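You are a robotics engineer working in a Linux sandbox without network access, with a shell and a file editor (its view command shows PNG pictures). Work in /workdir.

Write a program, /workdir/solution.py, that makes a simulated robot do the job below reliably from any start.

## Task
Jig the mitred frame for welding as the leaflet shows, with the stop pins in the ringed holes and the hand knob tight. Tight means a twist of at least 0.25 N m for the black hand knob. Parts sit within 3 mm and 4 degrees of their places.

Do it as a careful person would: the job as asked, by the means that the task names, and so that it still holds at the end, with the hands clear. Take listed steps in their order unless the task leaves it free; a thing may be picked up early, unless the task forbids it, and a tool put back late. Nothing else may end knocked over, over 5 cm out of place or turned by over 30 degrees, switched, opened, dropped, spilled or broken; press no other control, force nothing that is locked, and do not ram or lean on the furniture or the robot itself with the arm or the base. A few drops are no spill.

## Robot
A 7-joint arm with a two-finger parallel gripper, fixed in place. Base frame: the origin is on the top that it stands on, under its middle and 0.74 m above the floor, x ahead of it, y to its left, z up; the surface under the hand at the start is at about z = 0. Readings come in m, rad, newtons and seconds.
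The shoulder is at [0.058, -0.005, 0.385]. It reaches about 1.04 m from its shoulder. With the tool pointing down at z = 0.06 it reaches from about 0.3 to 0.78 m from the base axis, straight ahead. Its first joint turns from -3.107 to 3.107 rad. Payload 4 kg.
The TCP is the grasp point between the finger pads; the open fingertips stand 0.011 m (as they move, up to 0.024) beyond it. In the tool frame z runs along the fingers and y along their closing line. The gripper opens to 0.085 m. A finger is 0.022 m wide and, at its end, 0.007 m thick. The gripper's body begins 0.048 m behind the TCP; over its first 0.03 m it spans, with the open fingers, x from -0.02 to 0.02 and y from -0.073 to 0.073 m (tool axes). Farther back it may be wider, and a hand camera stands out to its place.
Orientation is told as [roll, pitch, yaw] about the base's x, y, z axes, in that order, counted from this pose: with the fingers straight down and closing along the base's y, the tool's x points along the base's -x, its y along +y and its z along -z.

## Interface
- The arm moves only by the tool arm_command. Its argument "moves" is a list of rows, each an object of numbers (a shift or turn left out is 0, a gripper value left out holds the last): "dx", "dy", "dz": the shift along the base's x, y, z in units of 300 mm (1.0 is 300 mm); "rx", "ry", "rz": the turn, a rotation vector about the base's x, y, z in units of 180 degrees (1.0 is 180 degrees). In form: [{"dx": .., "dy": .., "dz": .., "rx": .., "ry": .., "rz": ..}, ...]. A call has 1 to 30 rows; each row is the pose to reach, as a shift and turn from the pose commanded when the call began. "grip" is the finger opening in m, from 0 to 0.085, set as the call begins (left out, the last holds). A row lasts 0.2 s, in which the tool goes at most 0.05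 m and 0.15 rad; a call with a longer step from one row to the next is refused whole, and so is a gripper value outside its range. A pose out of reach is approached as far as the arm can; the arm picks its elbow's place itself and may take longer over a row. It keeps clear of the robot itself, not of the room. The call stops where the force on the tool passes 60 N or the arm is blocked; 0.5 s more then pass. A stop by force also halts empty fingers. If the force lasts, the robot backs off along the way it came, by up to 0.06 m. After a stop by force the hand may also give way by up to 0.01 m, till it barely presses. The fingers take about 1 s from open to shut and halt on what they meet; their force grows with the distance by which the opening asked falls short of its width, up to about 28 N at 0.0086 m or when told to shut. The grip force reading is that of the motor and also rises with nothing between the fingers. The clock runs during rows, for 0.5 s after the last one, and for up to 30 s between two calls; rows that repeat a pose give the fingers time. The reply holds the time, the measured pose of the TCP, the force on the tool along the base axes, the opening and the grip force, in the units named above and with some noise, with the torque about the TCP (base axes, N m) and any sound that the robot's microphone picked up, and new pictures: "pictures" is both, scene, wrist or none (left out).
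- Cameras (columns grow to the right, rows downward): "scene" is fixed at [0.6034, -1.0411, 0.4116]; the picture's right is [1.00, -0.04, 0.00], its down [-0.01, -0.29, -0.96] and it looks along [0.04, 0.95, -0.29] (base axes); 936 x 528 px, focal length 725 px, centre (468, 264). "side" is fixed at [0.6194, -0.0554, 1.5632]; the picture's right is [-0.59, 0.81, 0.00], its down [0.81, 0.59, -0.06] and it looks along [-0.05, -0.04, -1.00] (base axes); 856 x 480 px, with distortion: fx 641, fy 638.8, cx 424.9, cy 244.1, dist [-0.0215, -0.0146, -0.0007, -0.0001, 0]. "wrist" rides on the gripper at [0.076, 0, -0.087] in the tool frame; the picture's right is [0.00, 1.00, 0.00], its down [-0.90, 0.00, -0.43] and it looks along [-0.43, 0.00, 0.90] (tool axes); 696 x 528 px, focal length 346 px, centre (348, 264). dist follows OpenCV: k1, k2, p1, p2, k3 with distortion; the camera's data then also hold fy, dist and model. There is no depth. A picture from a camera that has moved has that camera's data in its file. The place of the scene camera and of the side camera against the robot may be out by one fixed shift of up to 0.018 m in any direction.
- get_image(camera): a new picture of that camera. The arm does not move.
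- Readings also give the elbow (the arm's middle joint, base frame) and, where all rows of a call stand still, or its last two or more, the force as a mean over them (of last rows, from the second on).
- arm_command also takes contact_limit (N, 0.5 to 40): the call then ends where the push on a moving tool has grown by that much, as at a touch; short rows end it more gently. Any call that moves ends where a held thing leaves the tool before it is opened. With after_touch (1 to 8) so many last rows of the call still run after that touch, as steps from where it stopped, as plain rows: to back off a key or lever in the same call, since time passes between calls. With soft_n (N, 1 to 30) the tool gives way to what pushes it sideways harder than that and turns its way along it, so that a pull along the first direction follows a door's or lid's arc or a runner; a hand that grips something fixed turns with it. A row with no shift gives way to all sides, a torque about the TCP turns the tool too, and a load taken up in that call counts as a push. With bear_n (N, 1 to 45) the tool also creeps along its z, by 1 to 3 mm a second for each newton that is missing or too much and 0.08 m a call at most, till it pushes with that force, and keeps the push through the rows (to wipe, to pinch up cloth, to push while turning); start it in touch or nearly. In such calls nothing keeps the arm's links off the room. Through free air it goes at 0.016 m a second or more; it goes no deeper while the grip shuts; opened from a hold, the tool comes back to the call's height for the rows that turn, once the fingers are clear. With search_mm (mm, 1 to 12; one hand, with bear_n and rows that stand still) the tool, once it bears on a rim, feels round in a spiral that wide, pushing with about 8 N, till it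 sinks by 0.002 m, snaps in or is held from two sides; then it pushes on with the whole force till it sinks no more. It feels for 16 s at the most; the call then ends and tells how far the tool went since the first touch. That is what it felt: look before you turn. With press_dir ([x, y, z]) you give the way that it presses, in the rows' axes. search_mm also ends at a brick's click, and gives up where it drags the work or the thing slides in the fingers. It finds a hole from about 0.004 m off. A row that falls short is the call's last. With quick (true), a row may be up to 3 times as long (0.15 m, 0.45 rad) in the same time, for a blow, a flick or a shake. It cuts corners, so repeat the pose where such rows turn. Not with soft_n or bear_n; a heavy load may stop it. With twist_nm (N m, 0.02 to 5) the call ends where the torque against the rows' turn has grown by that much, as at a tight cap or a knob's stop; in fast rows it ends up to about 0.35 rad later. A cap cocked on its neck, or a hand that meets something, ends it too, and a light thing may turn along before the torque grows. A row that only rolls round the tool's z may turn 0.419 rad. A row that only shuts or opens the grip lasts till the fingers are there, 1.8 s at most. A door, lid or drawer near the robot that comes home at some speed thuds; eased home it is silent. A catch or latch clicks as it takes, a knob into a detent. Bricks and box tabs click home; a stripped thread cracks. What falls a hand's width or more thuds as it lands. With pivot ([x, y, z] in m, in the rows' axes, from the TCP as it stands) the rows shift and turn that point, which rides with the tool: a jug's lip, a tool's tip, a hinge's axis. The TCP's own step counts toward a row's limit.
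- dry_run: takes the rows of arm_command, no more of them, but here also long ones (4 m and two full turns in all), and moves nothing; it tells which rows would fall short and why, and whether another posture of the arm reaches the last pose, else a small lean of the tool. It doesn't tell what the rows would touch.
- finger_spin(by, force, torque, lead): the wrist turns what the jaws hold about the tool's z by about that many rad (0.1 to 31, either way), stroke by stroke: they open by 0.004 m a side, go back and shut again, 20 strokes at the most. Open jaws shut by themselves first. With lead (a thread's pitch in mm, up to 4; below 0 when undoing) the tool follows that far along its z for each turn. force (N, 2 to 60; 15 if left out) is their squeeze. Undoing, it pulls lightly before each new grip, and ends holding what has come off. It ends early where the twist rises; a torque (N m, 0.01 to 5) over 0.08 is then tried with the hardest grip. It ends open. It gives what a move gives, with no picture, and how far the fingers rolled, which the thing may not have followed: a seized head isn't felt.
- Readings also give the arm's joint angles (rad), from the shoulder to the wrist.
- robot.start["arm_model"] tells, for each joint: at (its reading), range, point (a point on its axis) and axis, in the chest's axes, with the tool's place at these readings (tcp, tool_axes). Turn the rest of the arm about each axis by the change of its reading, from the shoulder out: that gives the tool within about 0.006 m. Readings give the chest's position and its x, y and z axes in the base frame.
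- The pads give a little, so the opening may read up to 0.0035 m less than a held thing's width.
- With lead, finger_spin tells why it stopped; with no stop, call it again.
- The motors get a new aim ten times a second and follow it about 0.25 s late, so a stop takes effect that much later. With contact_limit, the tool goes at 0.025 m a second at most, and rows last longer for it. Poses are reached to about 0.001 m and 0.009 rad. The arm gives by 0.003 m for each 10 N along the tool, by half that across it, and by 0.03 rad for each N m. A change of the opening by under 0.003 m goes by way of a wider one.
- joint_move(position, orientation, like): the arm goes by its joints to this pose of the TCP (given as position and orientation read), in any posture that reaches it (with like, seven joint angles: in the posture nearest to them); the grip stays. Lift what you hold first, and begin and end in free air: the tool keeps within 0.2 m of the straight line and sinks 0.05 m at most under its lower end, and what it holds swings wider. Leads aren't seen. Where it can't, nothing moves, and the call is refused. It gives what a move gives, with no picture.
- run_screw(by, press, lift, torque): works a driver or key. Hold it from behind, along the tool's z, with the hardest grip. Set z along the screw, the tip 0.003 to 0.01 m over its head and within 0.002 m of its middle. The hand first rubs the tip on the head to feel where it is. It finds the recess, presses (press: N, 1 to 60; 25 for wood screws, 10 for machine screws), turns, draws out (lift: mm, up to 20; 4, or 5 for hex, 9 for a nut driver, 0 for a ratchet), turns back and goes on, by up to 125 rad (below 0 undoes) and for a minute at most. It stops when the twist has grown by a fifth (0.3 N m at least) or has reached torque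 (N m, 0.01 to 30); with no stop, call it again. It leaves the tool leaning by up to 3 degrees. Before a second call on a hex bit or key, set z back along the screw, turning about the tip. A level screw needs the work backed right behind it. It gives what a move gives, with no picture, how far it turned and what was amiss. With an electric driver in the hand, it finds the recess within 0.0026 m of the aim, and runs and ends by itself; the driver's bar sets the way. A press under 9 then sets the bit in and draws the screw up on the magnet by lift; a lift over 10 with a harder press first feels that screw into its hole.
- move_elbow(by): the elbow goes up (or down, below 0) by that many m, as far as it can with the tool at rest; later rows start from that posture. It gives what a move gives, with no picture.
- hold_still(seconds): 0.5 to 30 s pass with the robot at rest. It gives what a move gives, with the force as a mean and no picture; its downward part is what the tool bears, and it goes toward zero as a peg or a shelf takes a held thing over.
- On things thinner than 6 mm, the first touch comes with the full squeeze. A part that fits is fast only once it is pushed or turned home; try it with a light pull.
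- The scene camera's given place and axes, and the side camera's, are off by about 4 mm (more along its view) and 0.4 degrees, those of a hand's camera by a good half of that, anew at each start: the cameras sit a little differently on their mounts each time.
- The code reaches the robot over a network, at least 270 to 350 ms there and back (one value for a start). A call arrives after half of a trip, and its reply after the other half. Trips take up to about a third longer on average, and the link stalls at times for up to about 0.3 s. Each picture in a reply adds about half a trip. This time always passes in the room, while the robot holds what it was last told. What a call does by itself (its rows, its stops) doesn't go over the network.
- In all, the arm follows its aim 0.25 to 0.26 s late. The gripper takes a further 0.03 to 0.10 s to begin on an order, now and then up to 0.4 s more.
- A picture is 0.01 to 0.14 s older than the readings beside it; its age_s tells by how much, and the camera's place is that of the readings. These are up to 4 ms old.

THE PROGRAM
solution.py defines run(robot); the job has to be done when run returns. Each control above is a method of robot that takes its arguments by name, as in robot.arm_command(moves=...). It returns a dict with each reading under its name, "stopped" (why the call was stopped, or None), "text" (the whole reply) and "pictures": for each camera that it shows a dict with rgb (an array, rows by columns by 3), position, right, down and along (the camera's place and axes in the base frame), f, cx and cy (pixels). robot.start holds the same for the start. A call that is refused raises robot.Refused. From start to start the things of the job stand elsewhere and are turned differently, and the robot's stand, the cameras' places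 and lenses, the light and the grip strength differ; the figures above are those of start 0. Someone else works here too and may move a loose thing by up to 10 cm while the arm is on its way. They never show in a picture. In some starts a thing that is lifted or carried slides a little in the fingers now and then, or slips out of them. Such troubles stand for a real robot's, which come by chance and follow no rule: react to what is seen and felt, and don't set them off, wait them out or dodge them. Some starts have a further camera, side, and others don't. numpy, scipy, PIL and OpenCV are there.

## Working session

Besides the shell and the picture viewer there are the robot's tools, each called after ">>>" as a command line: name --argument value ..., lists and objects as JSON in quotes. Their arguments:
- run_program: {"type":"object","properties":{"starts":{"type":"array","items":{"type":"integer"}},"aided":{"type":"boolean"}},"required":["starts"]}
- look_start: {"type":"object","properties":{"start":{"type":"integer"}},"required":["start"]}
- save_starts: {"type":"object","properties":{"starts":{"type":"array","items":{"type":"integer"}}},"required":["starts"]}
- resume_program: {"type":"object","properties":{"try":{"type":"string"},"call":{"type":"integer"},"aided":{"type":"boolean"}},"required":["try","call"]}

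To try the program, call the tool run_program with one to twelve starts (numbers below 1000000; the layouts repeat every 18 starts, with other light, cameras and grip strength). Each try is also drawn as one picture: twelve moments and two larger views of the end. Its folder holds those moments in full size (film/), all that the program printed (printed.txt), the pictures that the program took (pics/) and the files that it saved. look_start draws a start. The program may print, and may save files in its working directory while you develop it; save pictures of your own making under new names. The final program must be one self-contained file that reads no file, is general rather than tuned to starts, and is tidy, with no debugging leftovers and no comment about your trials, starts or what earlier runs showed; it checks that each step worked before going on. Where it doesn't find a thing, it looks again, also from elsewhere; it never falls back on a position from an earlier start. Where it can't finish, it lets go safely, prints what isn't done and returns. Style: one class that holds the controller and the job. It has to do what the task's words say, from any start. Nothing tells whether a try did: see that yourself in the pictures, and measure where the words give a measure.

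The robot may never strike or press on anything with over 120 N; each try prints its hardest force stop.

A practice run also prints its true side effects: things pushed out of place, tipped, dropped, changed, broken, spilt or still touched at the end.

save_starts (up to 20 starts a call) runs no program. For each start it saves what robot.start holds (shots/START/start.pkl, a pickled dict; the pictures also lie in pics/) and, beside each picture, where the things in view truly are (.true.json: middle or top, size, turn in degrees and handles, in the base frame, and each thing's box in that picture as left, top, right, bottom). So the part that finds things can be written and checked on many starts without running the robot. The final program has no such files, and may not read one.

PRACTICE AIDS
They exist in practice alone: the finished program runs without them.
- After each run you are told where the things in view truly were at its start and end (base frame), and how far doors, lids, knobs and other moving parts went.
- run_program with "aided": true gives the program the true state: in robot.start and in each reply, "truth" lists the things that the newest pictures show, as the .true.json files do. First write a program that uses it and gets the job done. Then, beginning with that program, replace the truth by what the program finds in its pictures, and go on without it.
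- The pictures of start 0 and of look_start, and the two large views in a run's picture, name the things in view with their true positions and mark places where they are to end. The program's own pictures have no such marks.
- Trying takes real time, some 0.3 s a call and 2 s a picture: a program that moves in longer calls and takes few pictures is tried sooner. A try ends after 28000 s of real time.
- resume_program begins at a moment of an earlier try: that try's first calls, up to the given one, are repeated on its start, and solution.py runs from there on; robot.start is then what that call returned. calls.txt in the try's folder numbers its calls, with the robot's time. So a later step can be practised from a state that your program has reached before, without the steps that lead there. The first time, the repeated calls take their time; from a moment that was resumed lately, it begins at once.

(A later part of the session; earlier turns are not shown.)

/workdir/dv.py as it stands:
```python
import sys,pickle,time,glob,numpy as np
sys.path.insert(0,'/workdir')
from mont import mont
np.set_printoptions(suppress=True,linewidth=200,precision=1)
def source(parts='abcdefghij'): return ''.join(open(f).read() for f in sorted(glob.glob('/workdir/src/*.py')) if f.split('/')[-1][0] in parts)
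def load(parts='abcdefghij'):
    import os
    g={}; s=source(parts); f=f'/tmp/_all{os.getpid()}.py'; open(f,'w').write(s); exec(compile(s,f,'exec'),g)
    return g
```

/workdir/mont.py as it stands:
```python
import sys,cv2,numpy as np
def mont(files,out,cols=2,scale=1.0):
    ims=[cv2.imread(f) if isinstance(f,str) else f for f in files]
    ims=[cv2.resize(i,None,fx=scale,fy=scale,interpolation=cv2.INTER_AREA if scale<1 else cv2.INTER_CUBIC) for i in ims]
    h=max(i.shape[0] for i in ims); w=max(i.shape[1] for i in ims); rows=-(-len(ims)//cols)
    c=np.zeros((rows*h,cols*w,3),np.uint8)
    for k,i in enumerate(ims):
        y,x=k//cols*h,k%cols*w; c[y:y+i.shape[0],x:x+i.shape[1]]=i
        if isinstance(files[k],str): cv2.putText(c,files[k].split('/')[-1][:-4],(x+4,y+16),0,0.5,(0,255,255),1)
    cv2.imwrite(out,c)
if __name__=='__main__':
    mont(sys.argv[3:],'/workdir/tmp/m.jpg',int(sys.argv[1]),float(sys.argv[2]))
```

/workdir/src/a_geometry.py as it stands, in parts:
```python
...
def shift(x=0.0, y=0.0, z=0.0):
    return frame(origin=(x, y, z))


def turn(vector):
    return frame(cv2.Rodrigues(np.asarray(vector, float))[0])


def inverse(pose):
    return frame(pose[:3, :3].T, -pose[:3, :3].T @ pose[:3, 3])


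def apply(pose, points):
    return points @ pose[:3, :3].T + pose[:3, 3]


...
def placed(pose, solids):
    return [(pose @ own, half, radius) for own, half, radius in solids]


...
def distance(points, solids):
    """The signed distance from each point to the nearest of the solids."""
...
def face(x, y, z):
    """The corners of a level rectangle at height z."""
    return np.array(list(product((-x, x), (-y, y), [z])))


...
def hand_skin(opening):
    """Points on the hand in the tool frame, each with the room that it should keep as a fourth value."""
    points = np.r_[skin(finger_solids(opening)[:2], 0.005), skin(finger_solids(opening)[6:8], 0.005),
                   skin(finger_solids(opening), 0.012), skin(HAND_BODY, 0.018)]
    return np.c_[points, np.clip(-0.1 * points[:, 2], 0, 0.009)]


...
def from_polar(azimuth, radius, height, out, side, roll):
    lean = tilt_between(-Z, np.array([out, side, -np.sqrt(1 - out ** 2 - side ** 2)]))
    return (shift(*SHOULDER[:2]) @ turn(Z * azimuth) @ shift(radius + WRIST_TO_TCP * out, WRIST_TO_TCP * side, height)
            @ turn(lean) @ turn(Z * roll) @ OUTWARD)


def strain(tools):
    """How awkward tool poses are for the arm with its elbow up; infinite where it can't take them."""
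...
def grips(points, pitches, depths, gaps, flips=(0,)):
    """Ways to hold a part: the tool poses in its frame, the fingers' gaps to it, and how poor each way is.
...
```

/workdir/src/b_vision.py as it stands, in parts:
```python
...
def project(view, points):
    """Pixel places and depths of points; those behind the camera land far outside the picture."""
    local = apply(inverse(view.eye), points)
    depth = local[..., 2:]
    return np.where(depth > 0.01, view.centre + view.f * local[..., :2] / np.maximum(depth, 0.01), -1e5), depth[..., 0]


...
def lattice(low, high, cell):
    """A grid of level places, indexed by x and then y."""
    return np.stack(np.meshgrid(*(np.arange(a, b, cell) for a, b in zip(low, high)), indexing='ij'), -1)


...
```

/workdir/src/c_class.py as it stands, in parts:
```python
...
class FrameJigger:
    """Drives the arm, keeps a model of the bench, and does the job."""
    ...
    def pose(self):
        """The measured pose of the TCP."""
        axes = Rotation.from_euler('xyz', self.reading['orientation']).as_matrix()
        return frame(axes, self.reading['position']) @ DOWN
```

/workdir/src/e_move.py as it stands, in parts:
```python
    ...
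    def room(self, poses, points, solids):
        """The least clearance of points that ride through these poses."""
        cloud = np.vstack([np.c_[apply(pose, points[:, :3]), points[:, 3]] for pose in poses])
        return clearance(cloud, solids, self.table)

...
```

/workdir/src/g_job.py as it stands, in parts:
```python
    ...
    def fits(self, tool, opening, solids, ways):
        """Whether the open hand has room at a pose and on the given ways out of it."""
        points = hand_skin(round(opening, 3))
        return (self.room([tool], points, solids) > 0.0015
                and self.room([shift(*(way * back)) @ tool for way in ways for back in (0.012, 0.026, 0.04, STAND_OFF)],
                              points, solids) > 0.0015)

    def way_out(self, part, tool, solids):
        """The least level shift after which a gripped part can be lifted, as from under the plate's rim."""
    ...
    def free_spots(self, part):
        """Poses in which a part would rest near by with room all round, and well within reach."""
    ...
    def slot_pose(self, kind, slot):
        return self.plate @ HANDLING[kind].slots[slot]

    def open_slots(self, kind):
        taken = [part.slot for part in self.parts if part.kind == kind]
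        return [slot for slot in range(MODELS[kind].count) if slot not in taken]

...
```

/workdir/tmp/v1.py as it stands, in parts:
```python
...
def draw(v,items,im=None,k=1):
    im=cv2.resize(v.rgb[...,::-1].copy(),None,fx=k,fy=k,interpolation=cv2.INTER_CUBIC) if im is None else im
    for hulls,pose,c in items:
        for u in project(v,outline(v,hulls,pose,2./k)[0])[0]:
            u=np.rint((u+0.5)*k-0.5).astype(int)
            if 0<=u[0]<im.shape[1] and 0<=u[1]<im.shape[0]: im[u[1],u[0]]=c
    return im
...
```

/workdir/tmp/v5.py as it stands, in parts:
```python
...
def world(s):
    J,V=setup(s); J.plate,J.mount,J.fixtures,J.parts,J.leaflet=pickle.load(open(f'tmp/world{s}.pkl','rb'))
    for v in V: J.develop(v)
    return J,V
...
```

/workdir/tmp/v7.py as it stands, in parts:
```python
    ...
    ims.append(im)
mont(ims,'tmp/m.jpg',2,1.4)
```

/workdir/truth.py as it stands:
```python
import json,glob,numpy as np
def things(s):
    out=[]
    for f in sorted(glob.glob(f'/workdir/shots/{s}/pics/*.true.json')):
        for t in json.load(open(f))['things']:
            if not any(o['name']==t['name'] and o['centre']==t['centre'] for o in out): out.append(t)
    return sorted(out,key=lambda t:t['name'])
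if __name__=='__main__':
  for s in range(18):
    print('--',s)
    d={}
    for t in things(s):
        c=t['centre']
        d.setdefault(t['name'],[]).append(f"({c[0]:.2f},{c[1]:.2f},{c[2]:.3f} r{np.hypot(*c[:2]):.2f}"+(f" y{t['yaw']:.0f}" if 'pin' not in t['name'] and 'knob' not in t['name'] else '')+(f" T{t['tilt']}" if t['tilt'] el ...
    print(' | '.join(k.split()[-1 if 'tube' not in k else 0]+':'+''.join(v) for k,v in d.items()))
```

```bash
cd /workdir && wc -l src/*.py && python3 -c "
import dv,time; t=time.time(); g=dv.load(); print('loads',round(time.time()-t,2), {k:len(h.grips.tools) for k,h in g['HANDLING'].items()}, len(g['hand_skin'](0.04)))"
python3 - <<'E'
import sys; sys.path.insert(0,'/workdir')
from truth import things
for s in (0,5,6,7,11,2,9): print(s,[t for t in things(s) if t['tilt']])
E
```

```text
  345 src/a_geometry.py
  216 src/b_vision.py
   30 src/c_class.py
  145 src/d_see.py
  121 src/e_move.py
  110 src/f_look.py
  269 src/g_job.py
 1236 total
loads 0.31 {'pin': 135, 'long': 660, 'short': 528, 'bridge': 462, 'knob': 66} 1792
0 [{'name': 'stop pin', 'centre': [0.236, 0.169, 0.012], 'size': [0.025, 0.025, 0.06], 'yaw': 139.0, 'tilt': 90, 'foot_top_z': [-0.005, 0.03], 'box': [201, 272, 236, 287]}, {'name': 'stop pin', 'centre': [0.388, 0.209, 0.03], 'size': [0.025, 0.025, 0.06], 'yaw': 148.0, 'tilt': 23, 'foot_top_z': [-0.003, 0.063], 'box': [304, 245, 321, 261]}]
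5 [{'name': 'stop pin', 'centre': [0.175, 0.204, 0.013], 'size': [0.025, 0.025, 0.06], 'yaw': 142.0, 'tilt': 90, 'foot_top_z': [-0.002, 0.027]}]
6 [{'name': 'stop pin', 'centre': [0.105, 0.402, 0.013], 'size': [0.025, 0.025, 0.06], 'yaw': 47.0, 'tilt': 90, 'foot_top_z': [-0.004, 0.029], 'box': [235, 224, 260, 240]}]
7 [{'name': 'stop pin', 'centre': [0.304, 0.169, 0.012], 'size': [0.025, 0.025, 0.06], 'yaw': -4.0, 'tilt': 90, 'foot_top_z': [-0.005, 0.03], 'box': [363, 152, 377, 166]}]
11 [{'name': 'stop pin', 'centre': [0.275, 0.127, 0.012], 'size': [0.025, 0.025, 0.06], 'yaw': 141.0, 'tilt': 90, 'foot_top_z': [-0.005, 0.03]}]
2 [{'name': 'stop pin', 'centre': [0.351, 0.181, 0.031], 'size': [0.025, 0.025, 0.06], 'yaw': -34.0, 'tilt': 7, 'foot_top_z': [-0.001, 0.062], 'box': [343, 236, 358, 252]}]
9 [{'name': 'stop pin', 'centre': [0.326, 0.289, 0.03], 'size': [0.025, 0.025, 0.06], 'yaw': -124.0, 'tilt': 23, 'foot_top_z': [-0.003, 0.063], 'box': [502, 198, 517, 212]}]
```

```bash
cd /workdir && cat > tmp/p1.py <<'E'
import sys; sys.path.insert(0,'/workdir')
from dv import *
globals().update(load())
from truth import things
START=pickle.load(open('/workdir/shots/0/start.pkl','rb'))
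class Fake:
    start=START
    class Refused(Exception): pass
    def dry_run(s,moves): return {}
def mk(kind,pose): return SimpleNamespace(kind=kind,pose=pose,slot=None,lost=False,put_off=False,dragged=False,share=1)
def put_at(J,pose):
    J.reading=dict(J.reading,position=pose[:3,3].tolist(),orientation=Rotation.from_matrix((pose@DOWN)[:3,:3]).as_euler('xyz').tolist(),width=0.04)
def synth(s):
    J=FrameJigger(Fake()); T=things(s); tp=lambda t: shift(*t['centre'])@turn(Z*np.radians(t['yaw']))
    b=[t for t in T if 'bridge' in t['name']][0]; yaw=np.radians(-45 if b['yaw']>-60 else -90)
    J.plate=shift(*b['centre'][:2],0.042)@turn(Z*yaw)@shift(0.35,0.075)
    if s==0: J.plate=shift(0.456,0.003,0.042)@turn(Z*yaw)
    base=J.plate@shift(z=-0.042)
    J.fixtures['plate']=placed(J.plate,MODELS['plate'].solids); J.fixtures['rack']=placed(base@shift(-0.298,0.06,0.011),MODELS['rack'].solids)
    lf=[t for t in T if 'leaf' in t['name']]
    L=(shift(*lf[0]['centre'][:2])@turn(Z*np.radians(lf[0]['yaw']))) if lf else base@shift(0,0.3)
    J.fixtures['leaflet']=placed(L,MODELS['leaflet'].solids); J.fixtures['wall']=placed(base,[box((-1.5,0.43,0),(1.5,0.7,1.2))])
    J.bench=cv2.convexHull(np.float32(apply(base,face(0.7,0.43,0))[:,:2]))[:,0]
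    for t in T:
        for k in PARTS:
            if k in t['name'] and not (k=='pin' and 'pin' not in t['name'].split()):
                p=tp(t)@turn(Y*np.radians(t['tilt']))
                if k in('long','short'): p[2,3]=0.0125
                J.parts.append(mk(k,p))
                if k=='bridge': J.fixtures['cradle']=placed(p,CRADLE)
    put_at(J,from_polar(0,0.35,0.2,0,0,0))
    return J
if __name__=='__main__':
  for s in map(int,sys.argv[1:]):
    J=synth(s); o=[]; t0=time.time()
    for kind in PARTS:
        how=HANDLING[kind]; todo=[p for p in J.parts if p.kind==kind]
        while todo:
            part=todo.pop(0); t=time.time()
            goals=[J.slot_pose(kind,sl)@sp for sl in J.open_slots(kind) for sp in how.slot_turns]
            plan=J.plan(part,goals,kind=='knob'); tag=''
            if plan is None and todo and not part.put_off: part.put_off=True; todo.append(part); continue
            if plan is None:
                tag='R'; plan=J.plan(part,J.free_spots(part)) if kind not in('long','short') else None
            if plan is None: o.append(f'{kind}:NONE'); sl=J.open_slots(kind)[0]
            else:
                lean=np.degrees(np.arccos(-plan.tool[2,2])); g=inverse(plan.start)@plan.tool
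                sl=min(J.open_slots(kind),key=lambda sl:np.linalg.norm((J.slot_pose(kind,sl)-plan.goal)[:3,3]))
                if lean>1 or tag or plan.slide.any() or plan.opening-how.width<0.017: o.append(f"{kind}:{tag}(lean{lean:.0f} gap{(plan.opening-how.width)*500:.1f} sl{np.linalg.norm(plan.slide)*1000:.0f} {time.time()-t:.1f}s)")
            part.slot=sl; part.pose=J.slot_pose(kind,sl)
    print(s,f'{time.time()-t0:.0f}s',' '.join(o))
E
timeout 560 python3 tmp/p1.py 0 1 2 3 4 5 6 7 8 9 10 11 12 13 14 15 16 17
```

```text
0 1s pin:(lean23 gap9.0 sl5 0.0s) pin:R(lean15 gap9.0 sl0 0.1s) long:NONE short:(lean7 gap9.0 sl0 0.0s) bridge:NONE knob:R(lean35 gap9.0 sl5 0.3s)
1 2s pin:(lean14 gap9.0 sl0 0.2s) pin:(lean28 gap9.0 sl0 1.8s) pin:(lean7 gap9.0 sl0 0.0s) long:NONE bridge:(lean35 gap9.0 sl5 0.2s)
2 1s pin:(lean7 gap9.0 sl0 0.0s) pin:(lean14 gap9.0 sl0 0.0s) pin:(lean7 gap9.0 sl0 0.0s) long:(lean35 gap9.0 sl0 0.0s) short:NONE bridge:(lean35 gap9.0 sl5 0.2s)
3 0s pin:(lean14 gap9.0 sl0 0.0s) long:(lean14 gap9.0 sl0 0.0s) short:NONE bridge:(lean0 gap9.0 sl5 0.0s)
4 1s pin:(lean14 gap9.0 sl0 0.0s) pin:(lean14 gap9.0 sl0 0.4s) pin:(lean7 gap9.0 sl0 0.0s) short:(lean28 gap3.5 sl0 0.1s)
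5 1s pin:(lean7 gap9.0 sl0 0.0s) pin:NONE long:(lean14 gap9.0 sl0 0.0s) short:(lean0 gap6.0 sl0 0.0s) bridge:(lean7 gap9.0 sl22 0.2s)
6 2s pin:(lean45 gap9.0 sl0 0.0s) short:NONE bridge:(lean0 gap9.0 sl5 0.0s) knob:R(lean7 gap9.0 sl12 0.1s)
7 0s pin:(lean7 gap9.0 sl0 0.0s) pin:(lean45 gap9.0 sl0 0.0s) long:(lean7 gap9.0 sl0 0.0s) short:(lean7 gap6.0 sl12 0.1s) bridge:(lean21 gap9.0 sl0 0.0s) knob:R(lean35 gap9.0 sl0 0.1s)
8 0s pin:(lean14 gap9.0 sl0 0.0s) pin:(lean14 gap9.0 sl0 0.1s) short:(lean14 gap9.0 sl0 0.0s) short:NONE knob:R(lean7 gap9.0 sl0 0.0s)
9 3s pin:(lean23 gap9.0 sl0 0.1s) pin:NONE bridge:(lean0 gap9.0 sl5 0.0s) knob:NONE
10 0s pin:(lean28 gap9.0 sl0 0.0s) knob:R(lean7 gap9.0 sl0 0.0s)
11 1s pin:R(lean15 gap9.0 sl0 0.1s) long:(lean7 gap9.0 sl0 0.0s) long:NONE short:(lean7 gap3.5 sl0 0.2s) bridge:(lean35 gap9.0 sl5 0.2s)
12 0s pin:(lean7 gap9.0 sl0 0.0s) long:NONE bridge:(lean21 gap9.0 sl0 0.0s)
13 3s pin:NONE long:NONE short:(lean0 gap9.0 sl22 0.1s) bridge:(lean28 gap9.0 sl0 0.1s)
14 1s pin:(lean21 gap9.0 sl0 0.0s) pin:(lean21 gap9.0 sl5 0.8s) pin:(lean14 gap9.0 sl0 0.0s) long:(lean7 gap9.0 sl0 0.0s) bridge:(lean0 gap9.0 sl5 0.0s)
15 7s pin:NONE bridge:(lean0 gap9.0 sl5 0.0s) knob:R(lean21 gap9.0 sl0 0.1s)
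16 1s pin:(lean7 gap9.0 sl0 0.0s) long:(lean7 gap9.0 sl0 0.0s) short:(lean0 gap9.0 sl5 0.1s) short:NONE bridge:(lean35 gap9.0 sl5 0.2s) knob:R(lean14 gap9.0 sl0 0.1s)
17 1s pin:(lean7 gap9.0 sl0 0.0s) pin:(lean7 gap9.0 sl0 0.0s) long:NONE bridge:(lean35 gap3.5 sl12 0.3s)
```

```bash
cd /workdir && cat > tmp/p2.py <<'E'
from p1 import *
def top(J,c,w=0.16,res=0.0008,mark=None):
    g=lattice(np.array(c[:2])-w,np.array(c[:2])+w,res); im=np.full(g.shape[:2]+(3,),255,np.uint8)
    for z,col in ((0.005,(200,200,200)),(0.018,(150,180,150)),(0.036,(200,140,100)),(0.055,(80,80,220)),(0.09,(0,0,0))):
        m=distance(np.insert(g,2,z,-1),J.solids())<0
        if z in(0.036,0.09): m=m&~(cv2.erode(m.astype(np.uint8),np.ones((4,4)))>0)
        im[m]=col
    return im[::-1,::-1].copy()
def why(J,part,goals):
    how,solids=HANDLING[part.kind],J.solids(part); starts=part.pose@how.turns; picks=starts[:,None]@how.grips.tools; places=np.array(goals)[:,None]@how.grips.tools
    c=strain(picks); pc=strain(places).min(0); n=dict(reach=int(np.isfinite(c).sum()),both=int(np.isfinite(c+pc).sum()),before=0,at=0,fits=0,closed=0,goal=0,out=0); best=-1
    for s,g in np.argwhere(np.isfinite(c+pc))[:1500]:
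        t=picks[s,g]; op=how.width+2*how.grips.gaps[g]
        if not np.isfinite(strain(t@shift(z=-STAND_OFF))): continue
        n['before']+=1; r=J.room([t],hand_skin(round(op,3)),solids); best=max(best,r)
        if r<0.0015: continue
        n['at']+=1
        if not J.fits(t,op,solids,[-t[:3,2]]): continue
        n['fits']+=1
        if J.room([t],hand_skin(how.width),solids)<0.0012: continue
        n['closed']+=1
        if n['closed']<6:
            n['goal']+=any(J.fits(p,how.width+RELEASE,solids,(Z,-p[:3,2])) for p in places[np.isfinite(strain(places[:,g])),g])
            n['out']+=J.way_out(part,t,solids) is not None
    return n,round(best*1000,1)
ims=[]
for s,kind in ((0,'bridge'),(2,'short'),(3,'short'),(5,'pin'),(6,'short'),(8,'short'),(9,'pin'),(9,'knob'),(13,'pin'),(15,'pin'),(16,'short'),(0,'pin')):
    J=synth(s); how=HANDLING[kind]
    for p in J.parts:
        if PARTS.index(p.kind)<PARTS.index(kind): p.slot=J.open_slots(p.kind)[0]; p.pose=J.slot_pose(p.kind,p.slot)
    goals=[J.slot_pose(kind,sl)@sp for sl in J.open_slots(kind) for sp in how.slot_turns]; done=False
    for p in [p for p in J.parts if p.kind==kind]:
        for sl in ([goals] if kind!='short' else [[g] for g in goals]):
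            if J.plan(p,sl) is None and not done:
                print(s,kind,np.round(p.pose[:3,3]*1000),why(J,p,sl)); im=top(J,p.pose[:3,3]); cv2.putText(im,f'{s} {kind}',(5,20),0,0.7,(0,0,255),2); ims.append(im); done=True
mont(ims,'tmp/m.jpg',4,1)
E
python3 tmp/p2.py
```

```text
0 bridge [152. 195.  17.] ({'reach': 348, 'both': 348, 'before': 348, 'at': 0, 'fits': 0, 'closed': 0, 'goal': 0, 'out': 0}, np.float64(-0.0))
2 short [599.  73.  12.] ({'reach': 528, 'both': 246, 'before': 240, 'at': 0, 'fits': 0, 'closed': 0, 'goal': 0, 'out': 0}, np.float64(-5.0))
3 short [ 566. -300.   12.] ({'reach': 216, 'both': 0, 'before': 0, 'at': 0, 'fits': 0, 'closed': 0, 'goal': 0, 'out': 0}, -1000)
5 pin [175. 204.  13.] ({'reach': 126, 'both': 72, 'before': 72, 'at': 0, 'fits': 0, 'closed': 0, 'goal': 0, 'out': 0}, np.float64(-13.4))
6 short [543. -38.  12.] ({'reach': 528, 'both': 150, 'before': 150, 'at': 0, 'fits': 0, 'closed': 0, 'goal': 0, 'out': 0}, np.float64(-5.1))
8 short [235. -41.  12.] ({'reach': 96, 'both': 0, 'before': 0, 'at': 0, 'fits': 0, 'closed': 0, 'goal': 0, 'out': 0}, -1000)
9 pin [239. 345.  34.] ({'reach': 2238, 'both': 2238, 'before': 1461, 'at': 1365, 'fits': 1365, 'closed': 1365, 'goal': 5, 'out': 0}, np.float64(23.0))
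9 knob [179.  70.  14.] ({'reach': 186, 'both': 156, 'before': 156, 'at': 0, 'fits': 0, 'closed': 0, 'goal': 0, 'out': 0}, np.float64(-3.9))
13 pin [267. 239.  34.] ({'reach': 1929, 'both': 1929, 'before': 1476, 'at': 1429, 'fits': 1421, 'closed': 1421, 'goal': 5, 'out': 0}, np.float64(23.0))
15 pin [423. 232.  30.] ({'reach': 2340, 'both': 2340, 'before': 1428, 'at': 7, 'fits': 7, 'closed': 0, 'goal': 0, 'out': 0}, np.float64(3.0))
16 short [ 779. -403.   12.] ({'reach': 0, 'both': 0, 'before': 0, 'at': 0, 'fits': 0, 'closed': 0, 'goal': 0, 'out': 0}, -1000)
0 pin [236. 169.  12.] ({'reach': 135, 'both': 81, 'before': 72, 'at': 0, 'fits': 0, 'closed': 0, 'goal': 0, 'out': 0}, np.float64(-3.9))
```

View /workdir/tmp/m.jpg

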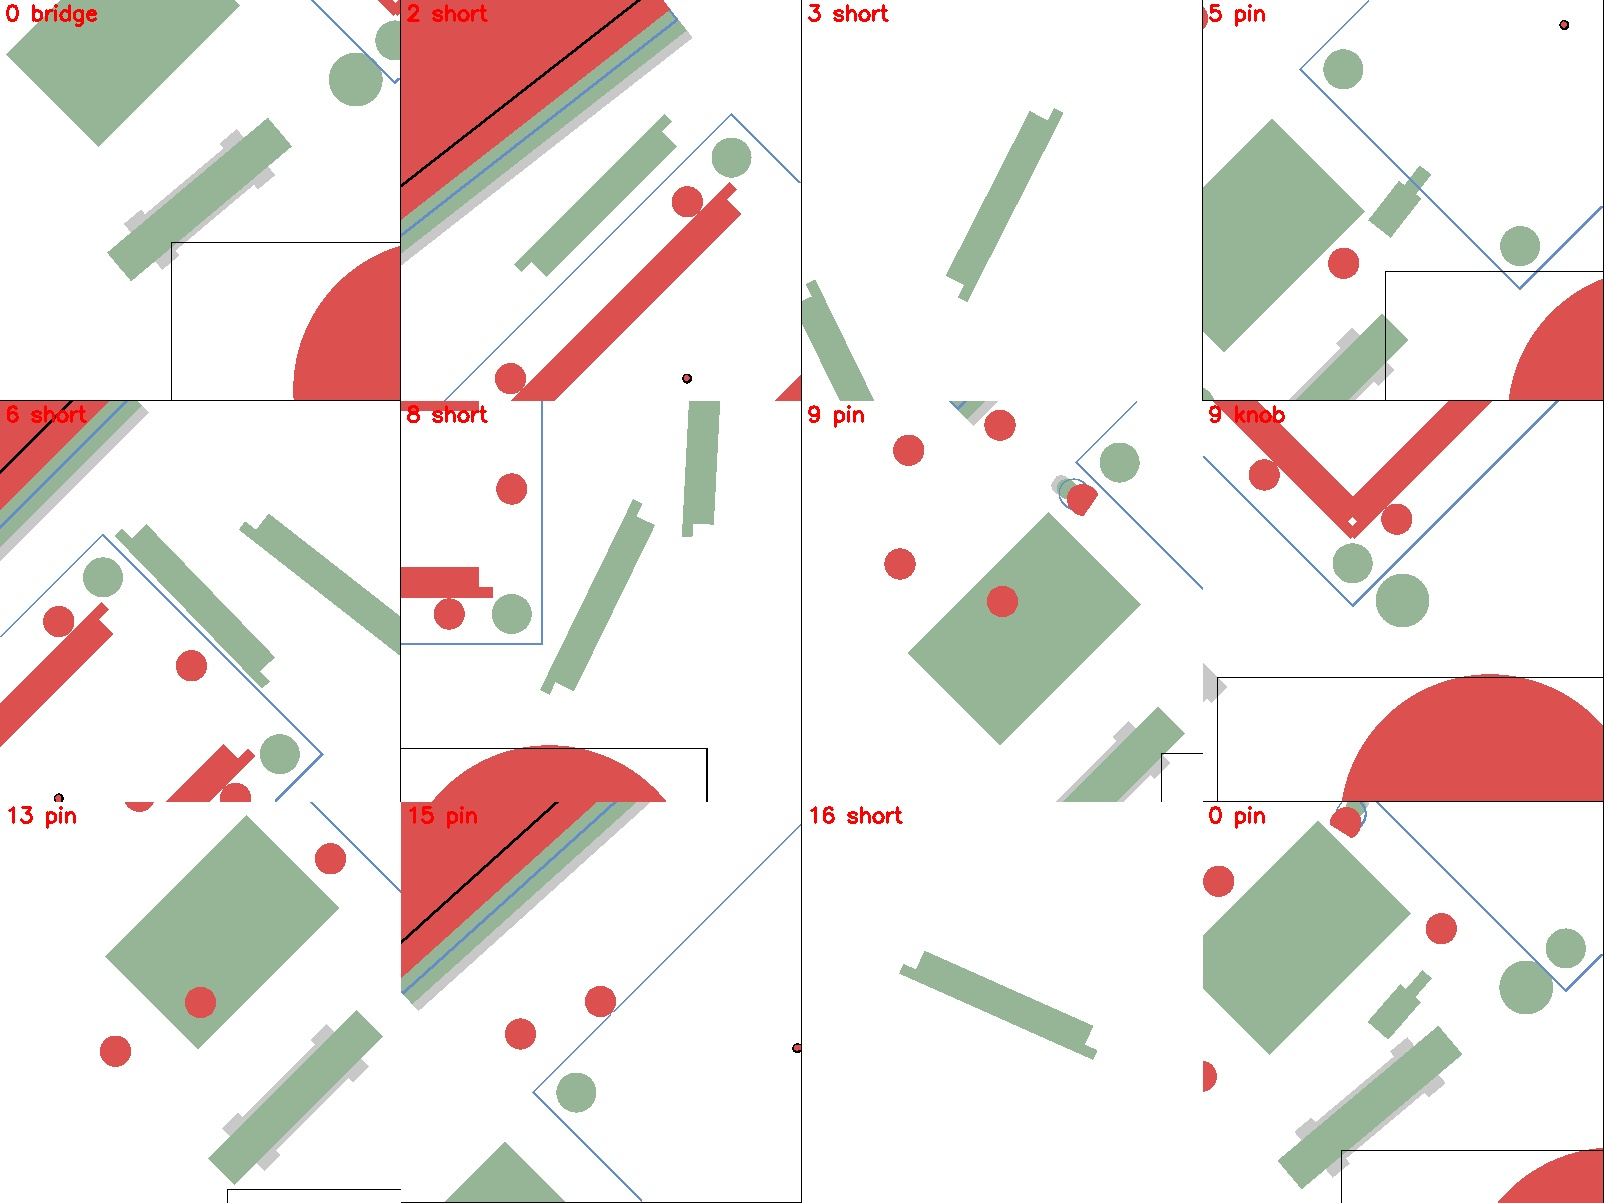

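```bash
cd /workdir && python3 tmp/v3.py 23 18 >/dev/null; cat > tmp/p3.py <<'E'
from v5 import *
ims=[]
for s in (23,18):
    J,V=world(s); P=inverse(J.plate)
    p=[p for p in J.parts if p.kind=='pin' and abs(p.pose[2,2])<.5][0]
    print(s,'pin in plate',apply(P,p.pose[:3,3])*1000,(P@p.pose)[:3,2].round(2).tolist(),'rack',apply(P,J.fixtures['rack'][0][0][:3,3])*1000)
    n=0
    for v in V:
        c=project(v,p.pose[:3,3])[0]
        if 30<c[0]<670 and 30<c[1]<420 and n<3:
            n+=1; k=4; im=cv2.resize((255*(v.rgb[...,::-1]/255.)**.7).astype(np.uint8),None,fx=k,fy=k,interpolation=cv2.INTER_CUBIC)
            im=draw(v,[(MODELS['pin'].hulls,p.pose,(0,255,0)),(MODELS['rack'].hulls,J.fixtures['rack'][0][0],(255,0,255))],im,k)
            im=cv2.copyMakeBorder(im,240,240,260,260,0); x,y=(c*k).astype(int); ims.append(im[y:y+480,x:x+520])
mont(ims,'tmp/m.jpg',3,1)
E
python3 tmp/p3.py
```

```text
23 pin in plate [-190.7   -6.8  -29.7] [0.11, -0.99, -0.0] rack [-297.5   57.9  -31. ]
18 pin in plate [-272.5  -38.2  -29.7] [0.07, -1.0, -0.0] rack [-297.6   60.9  -31. ]
```

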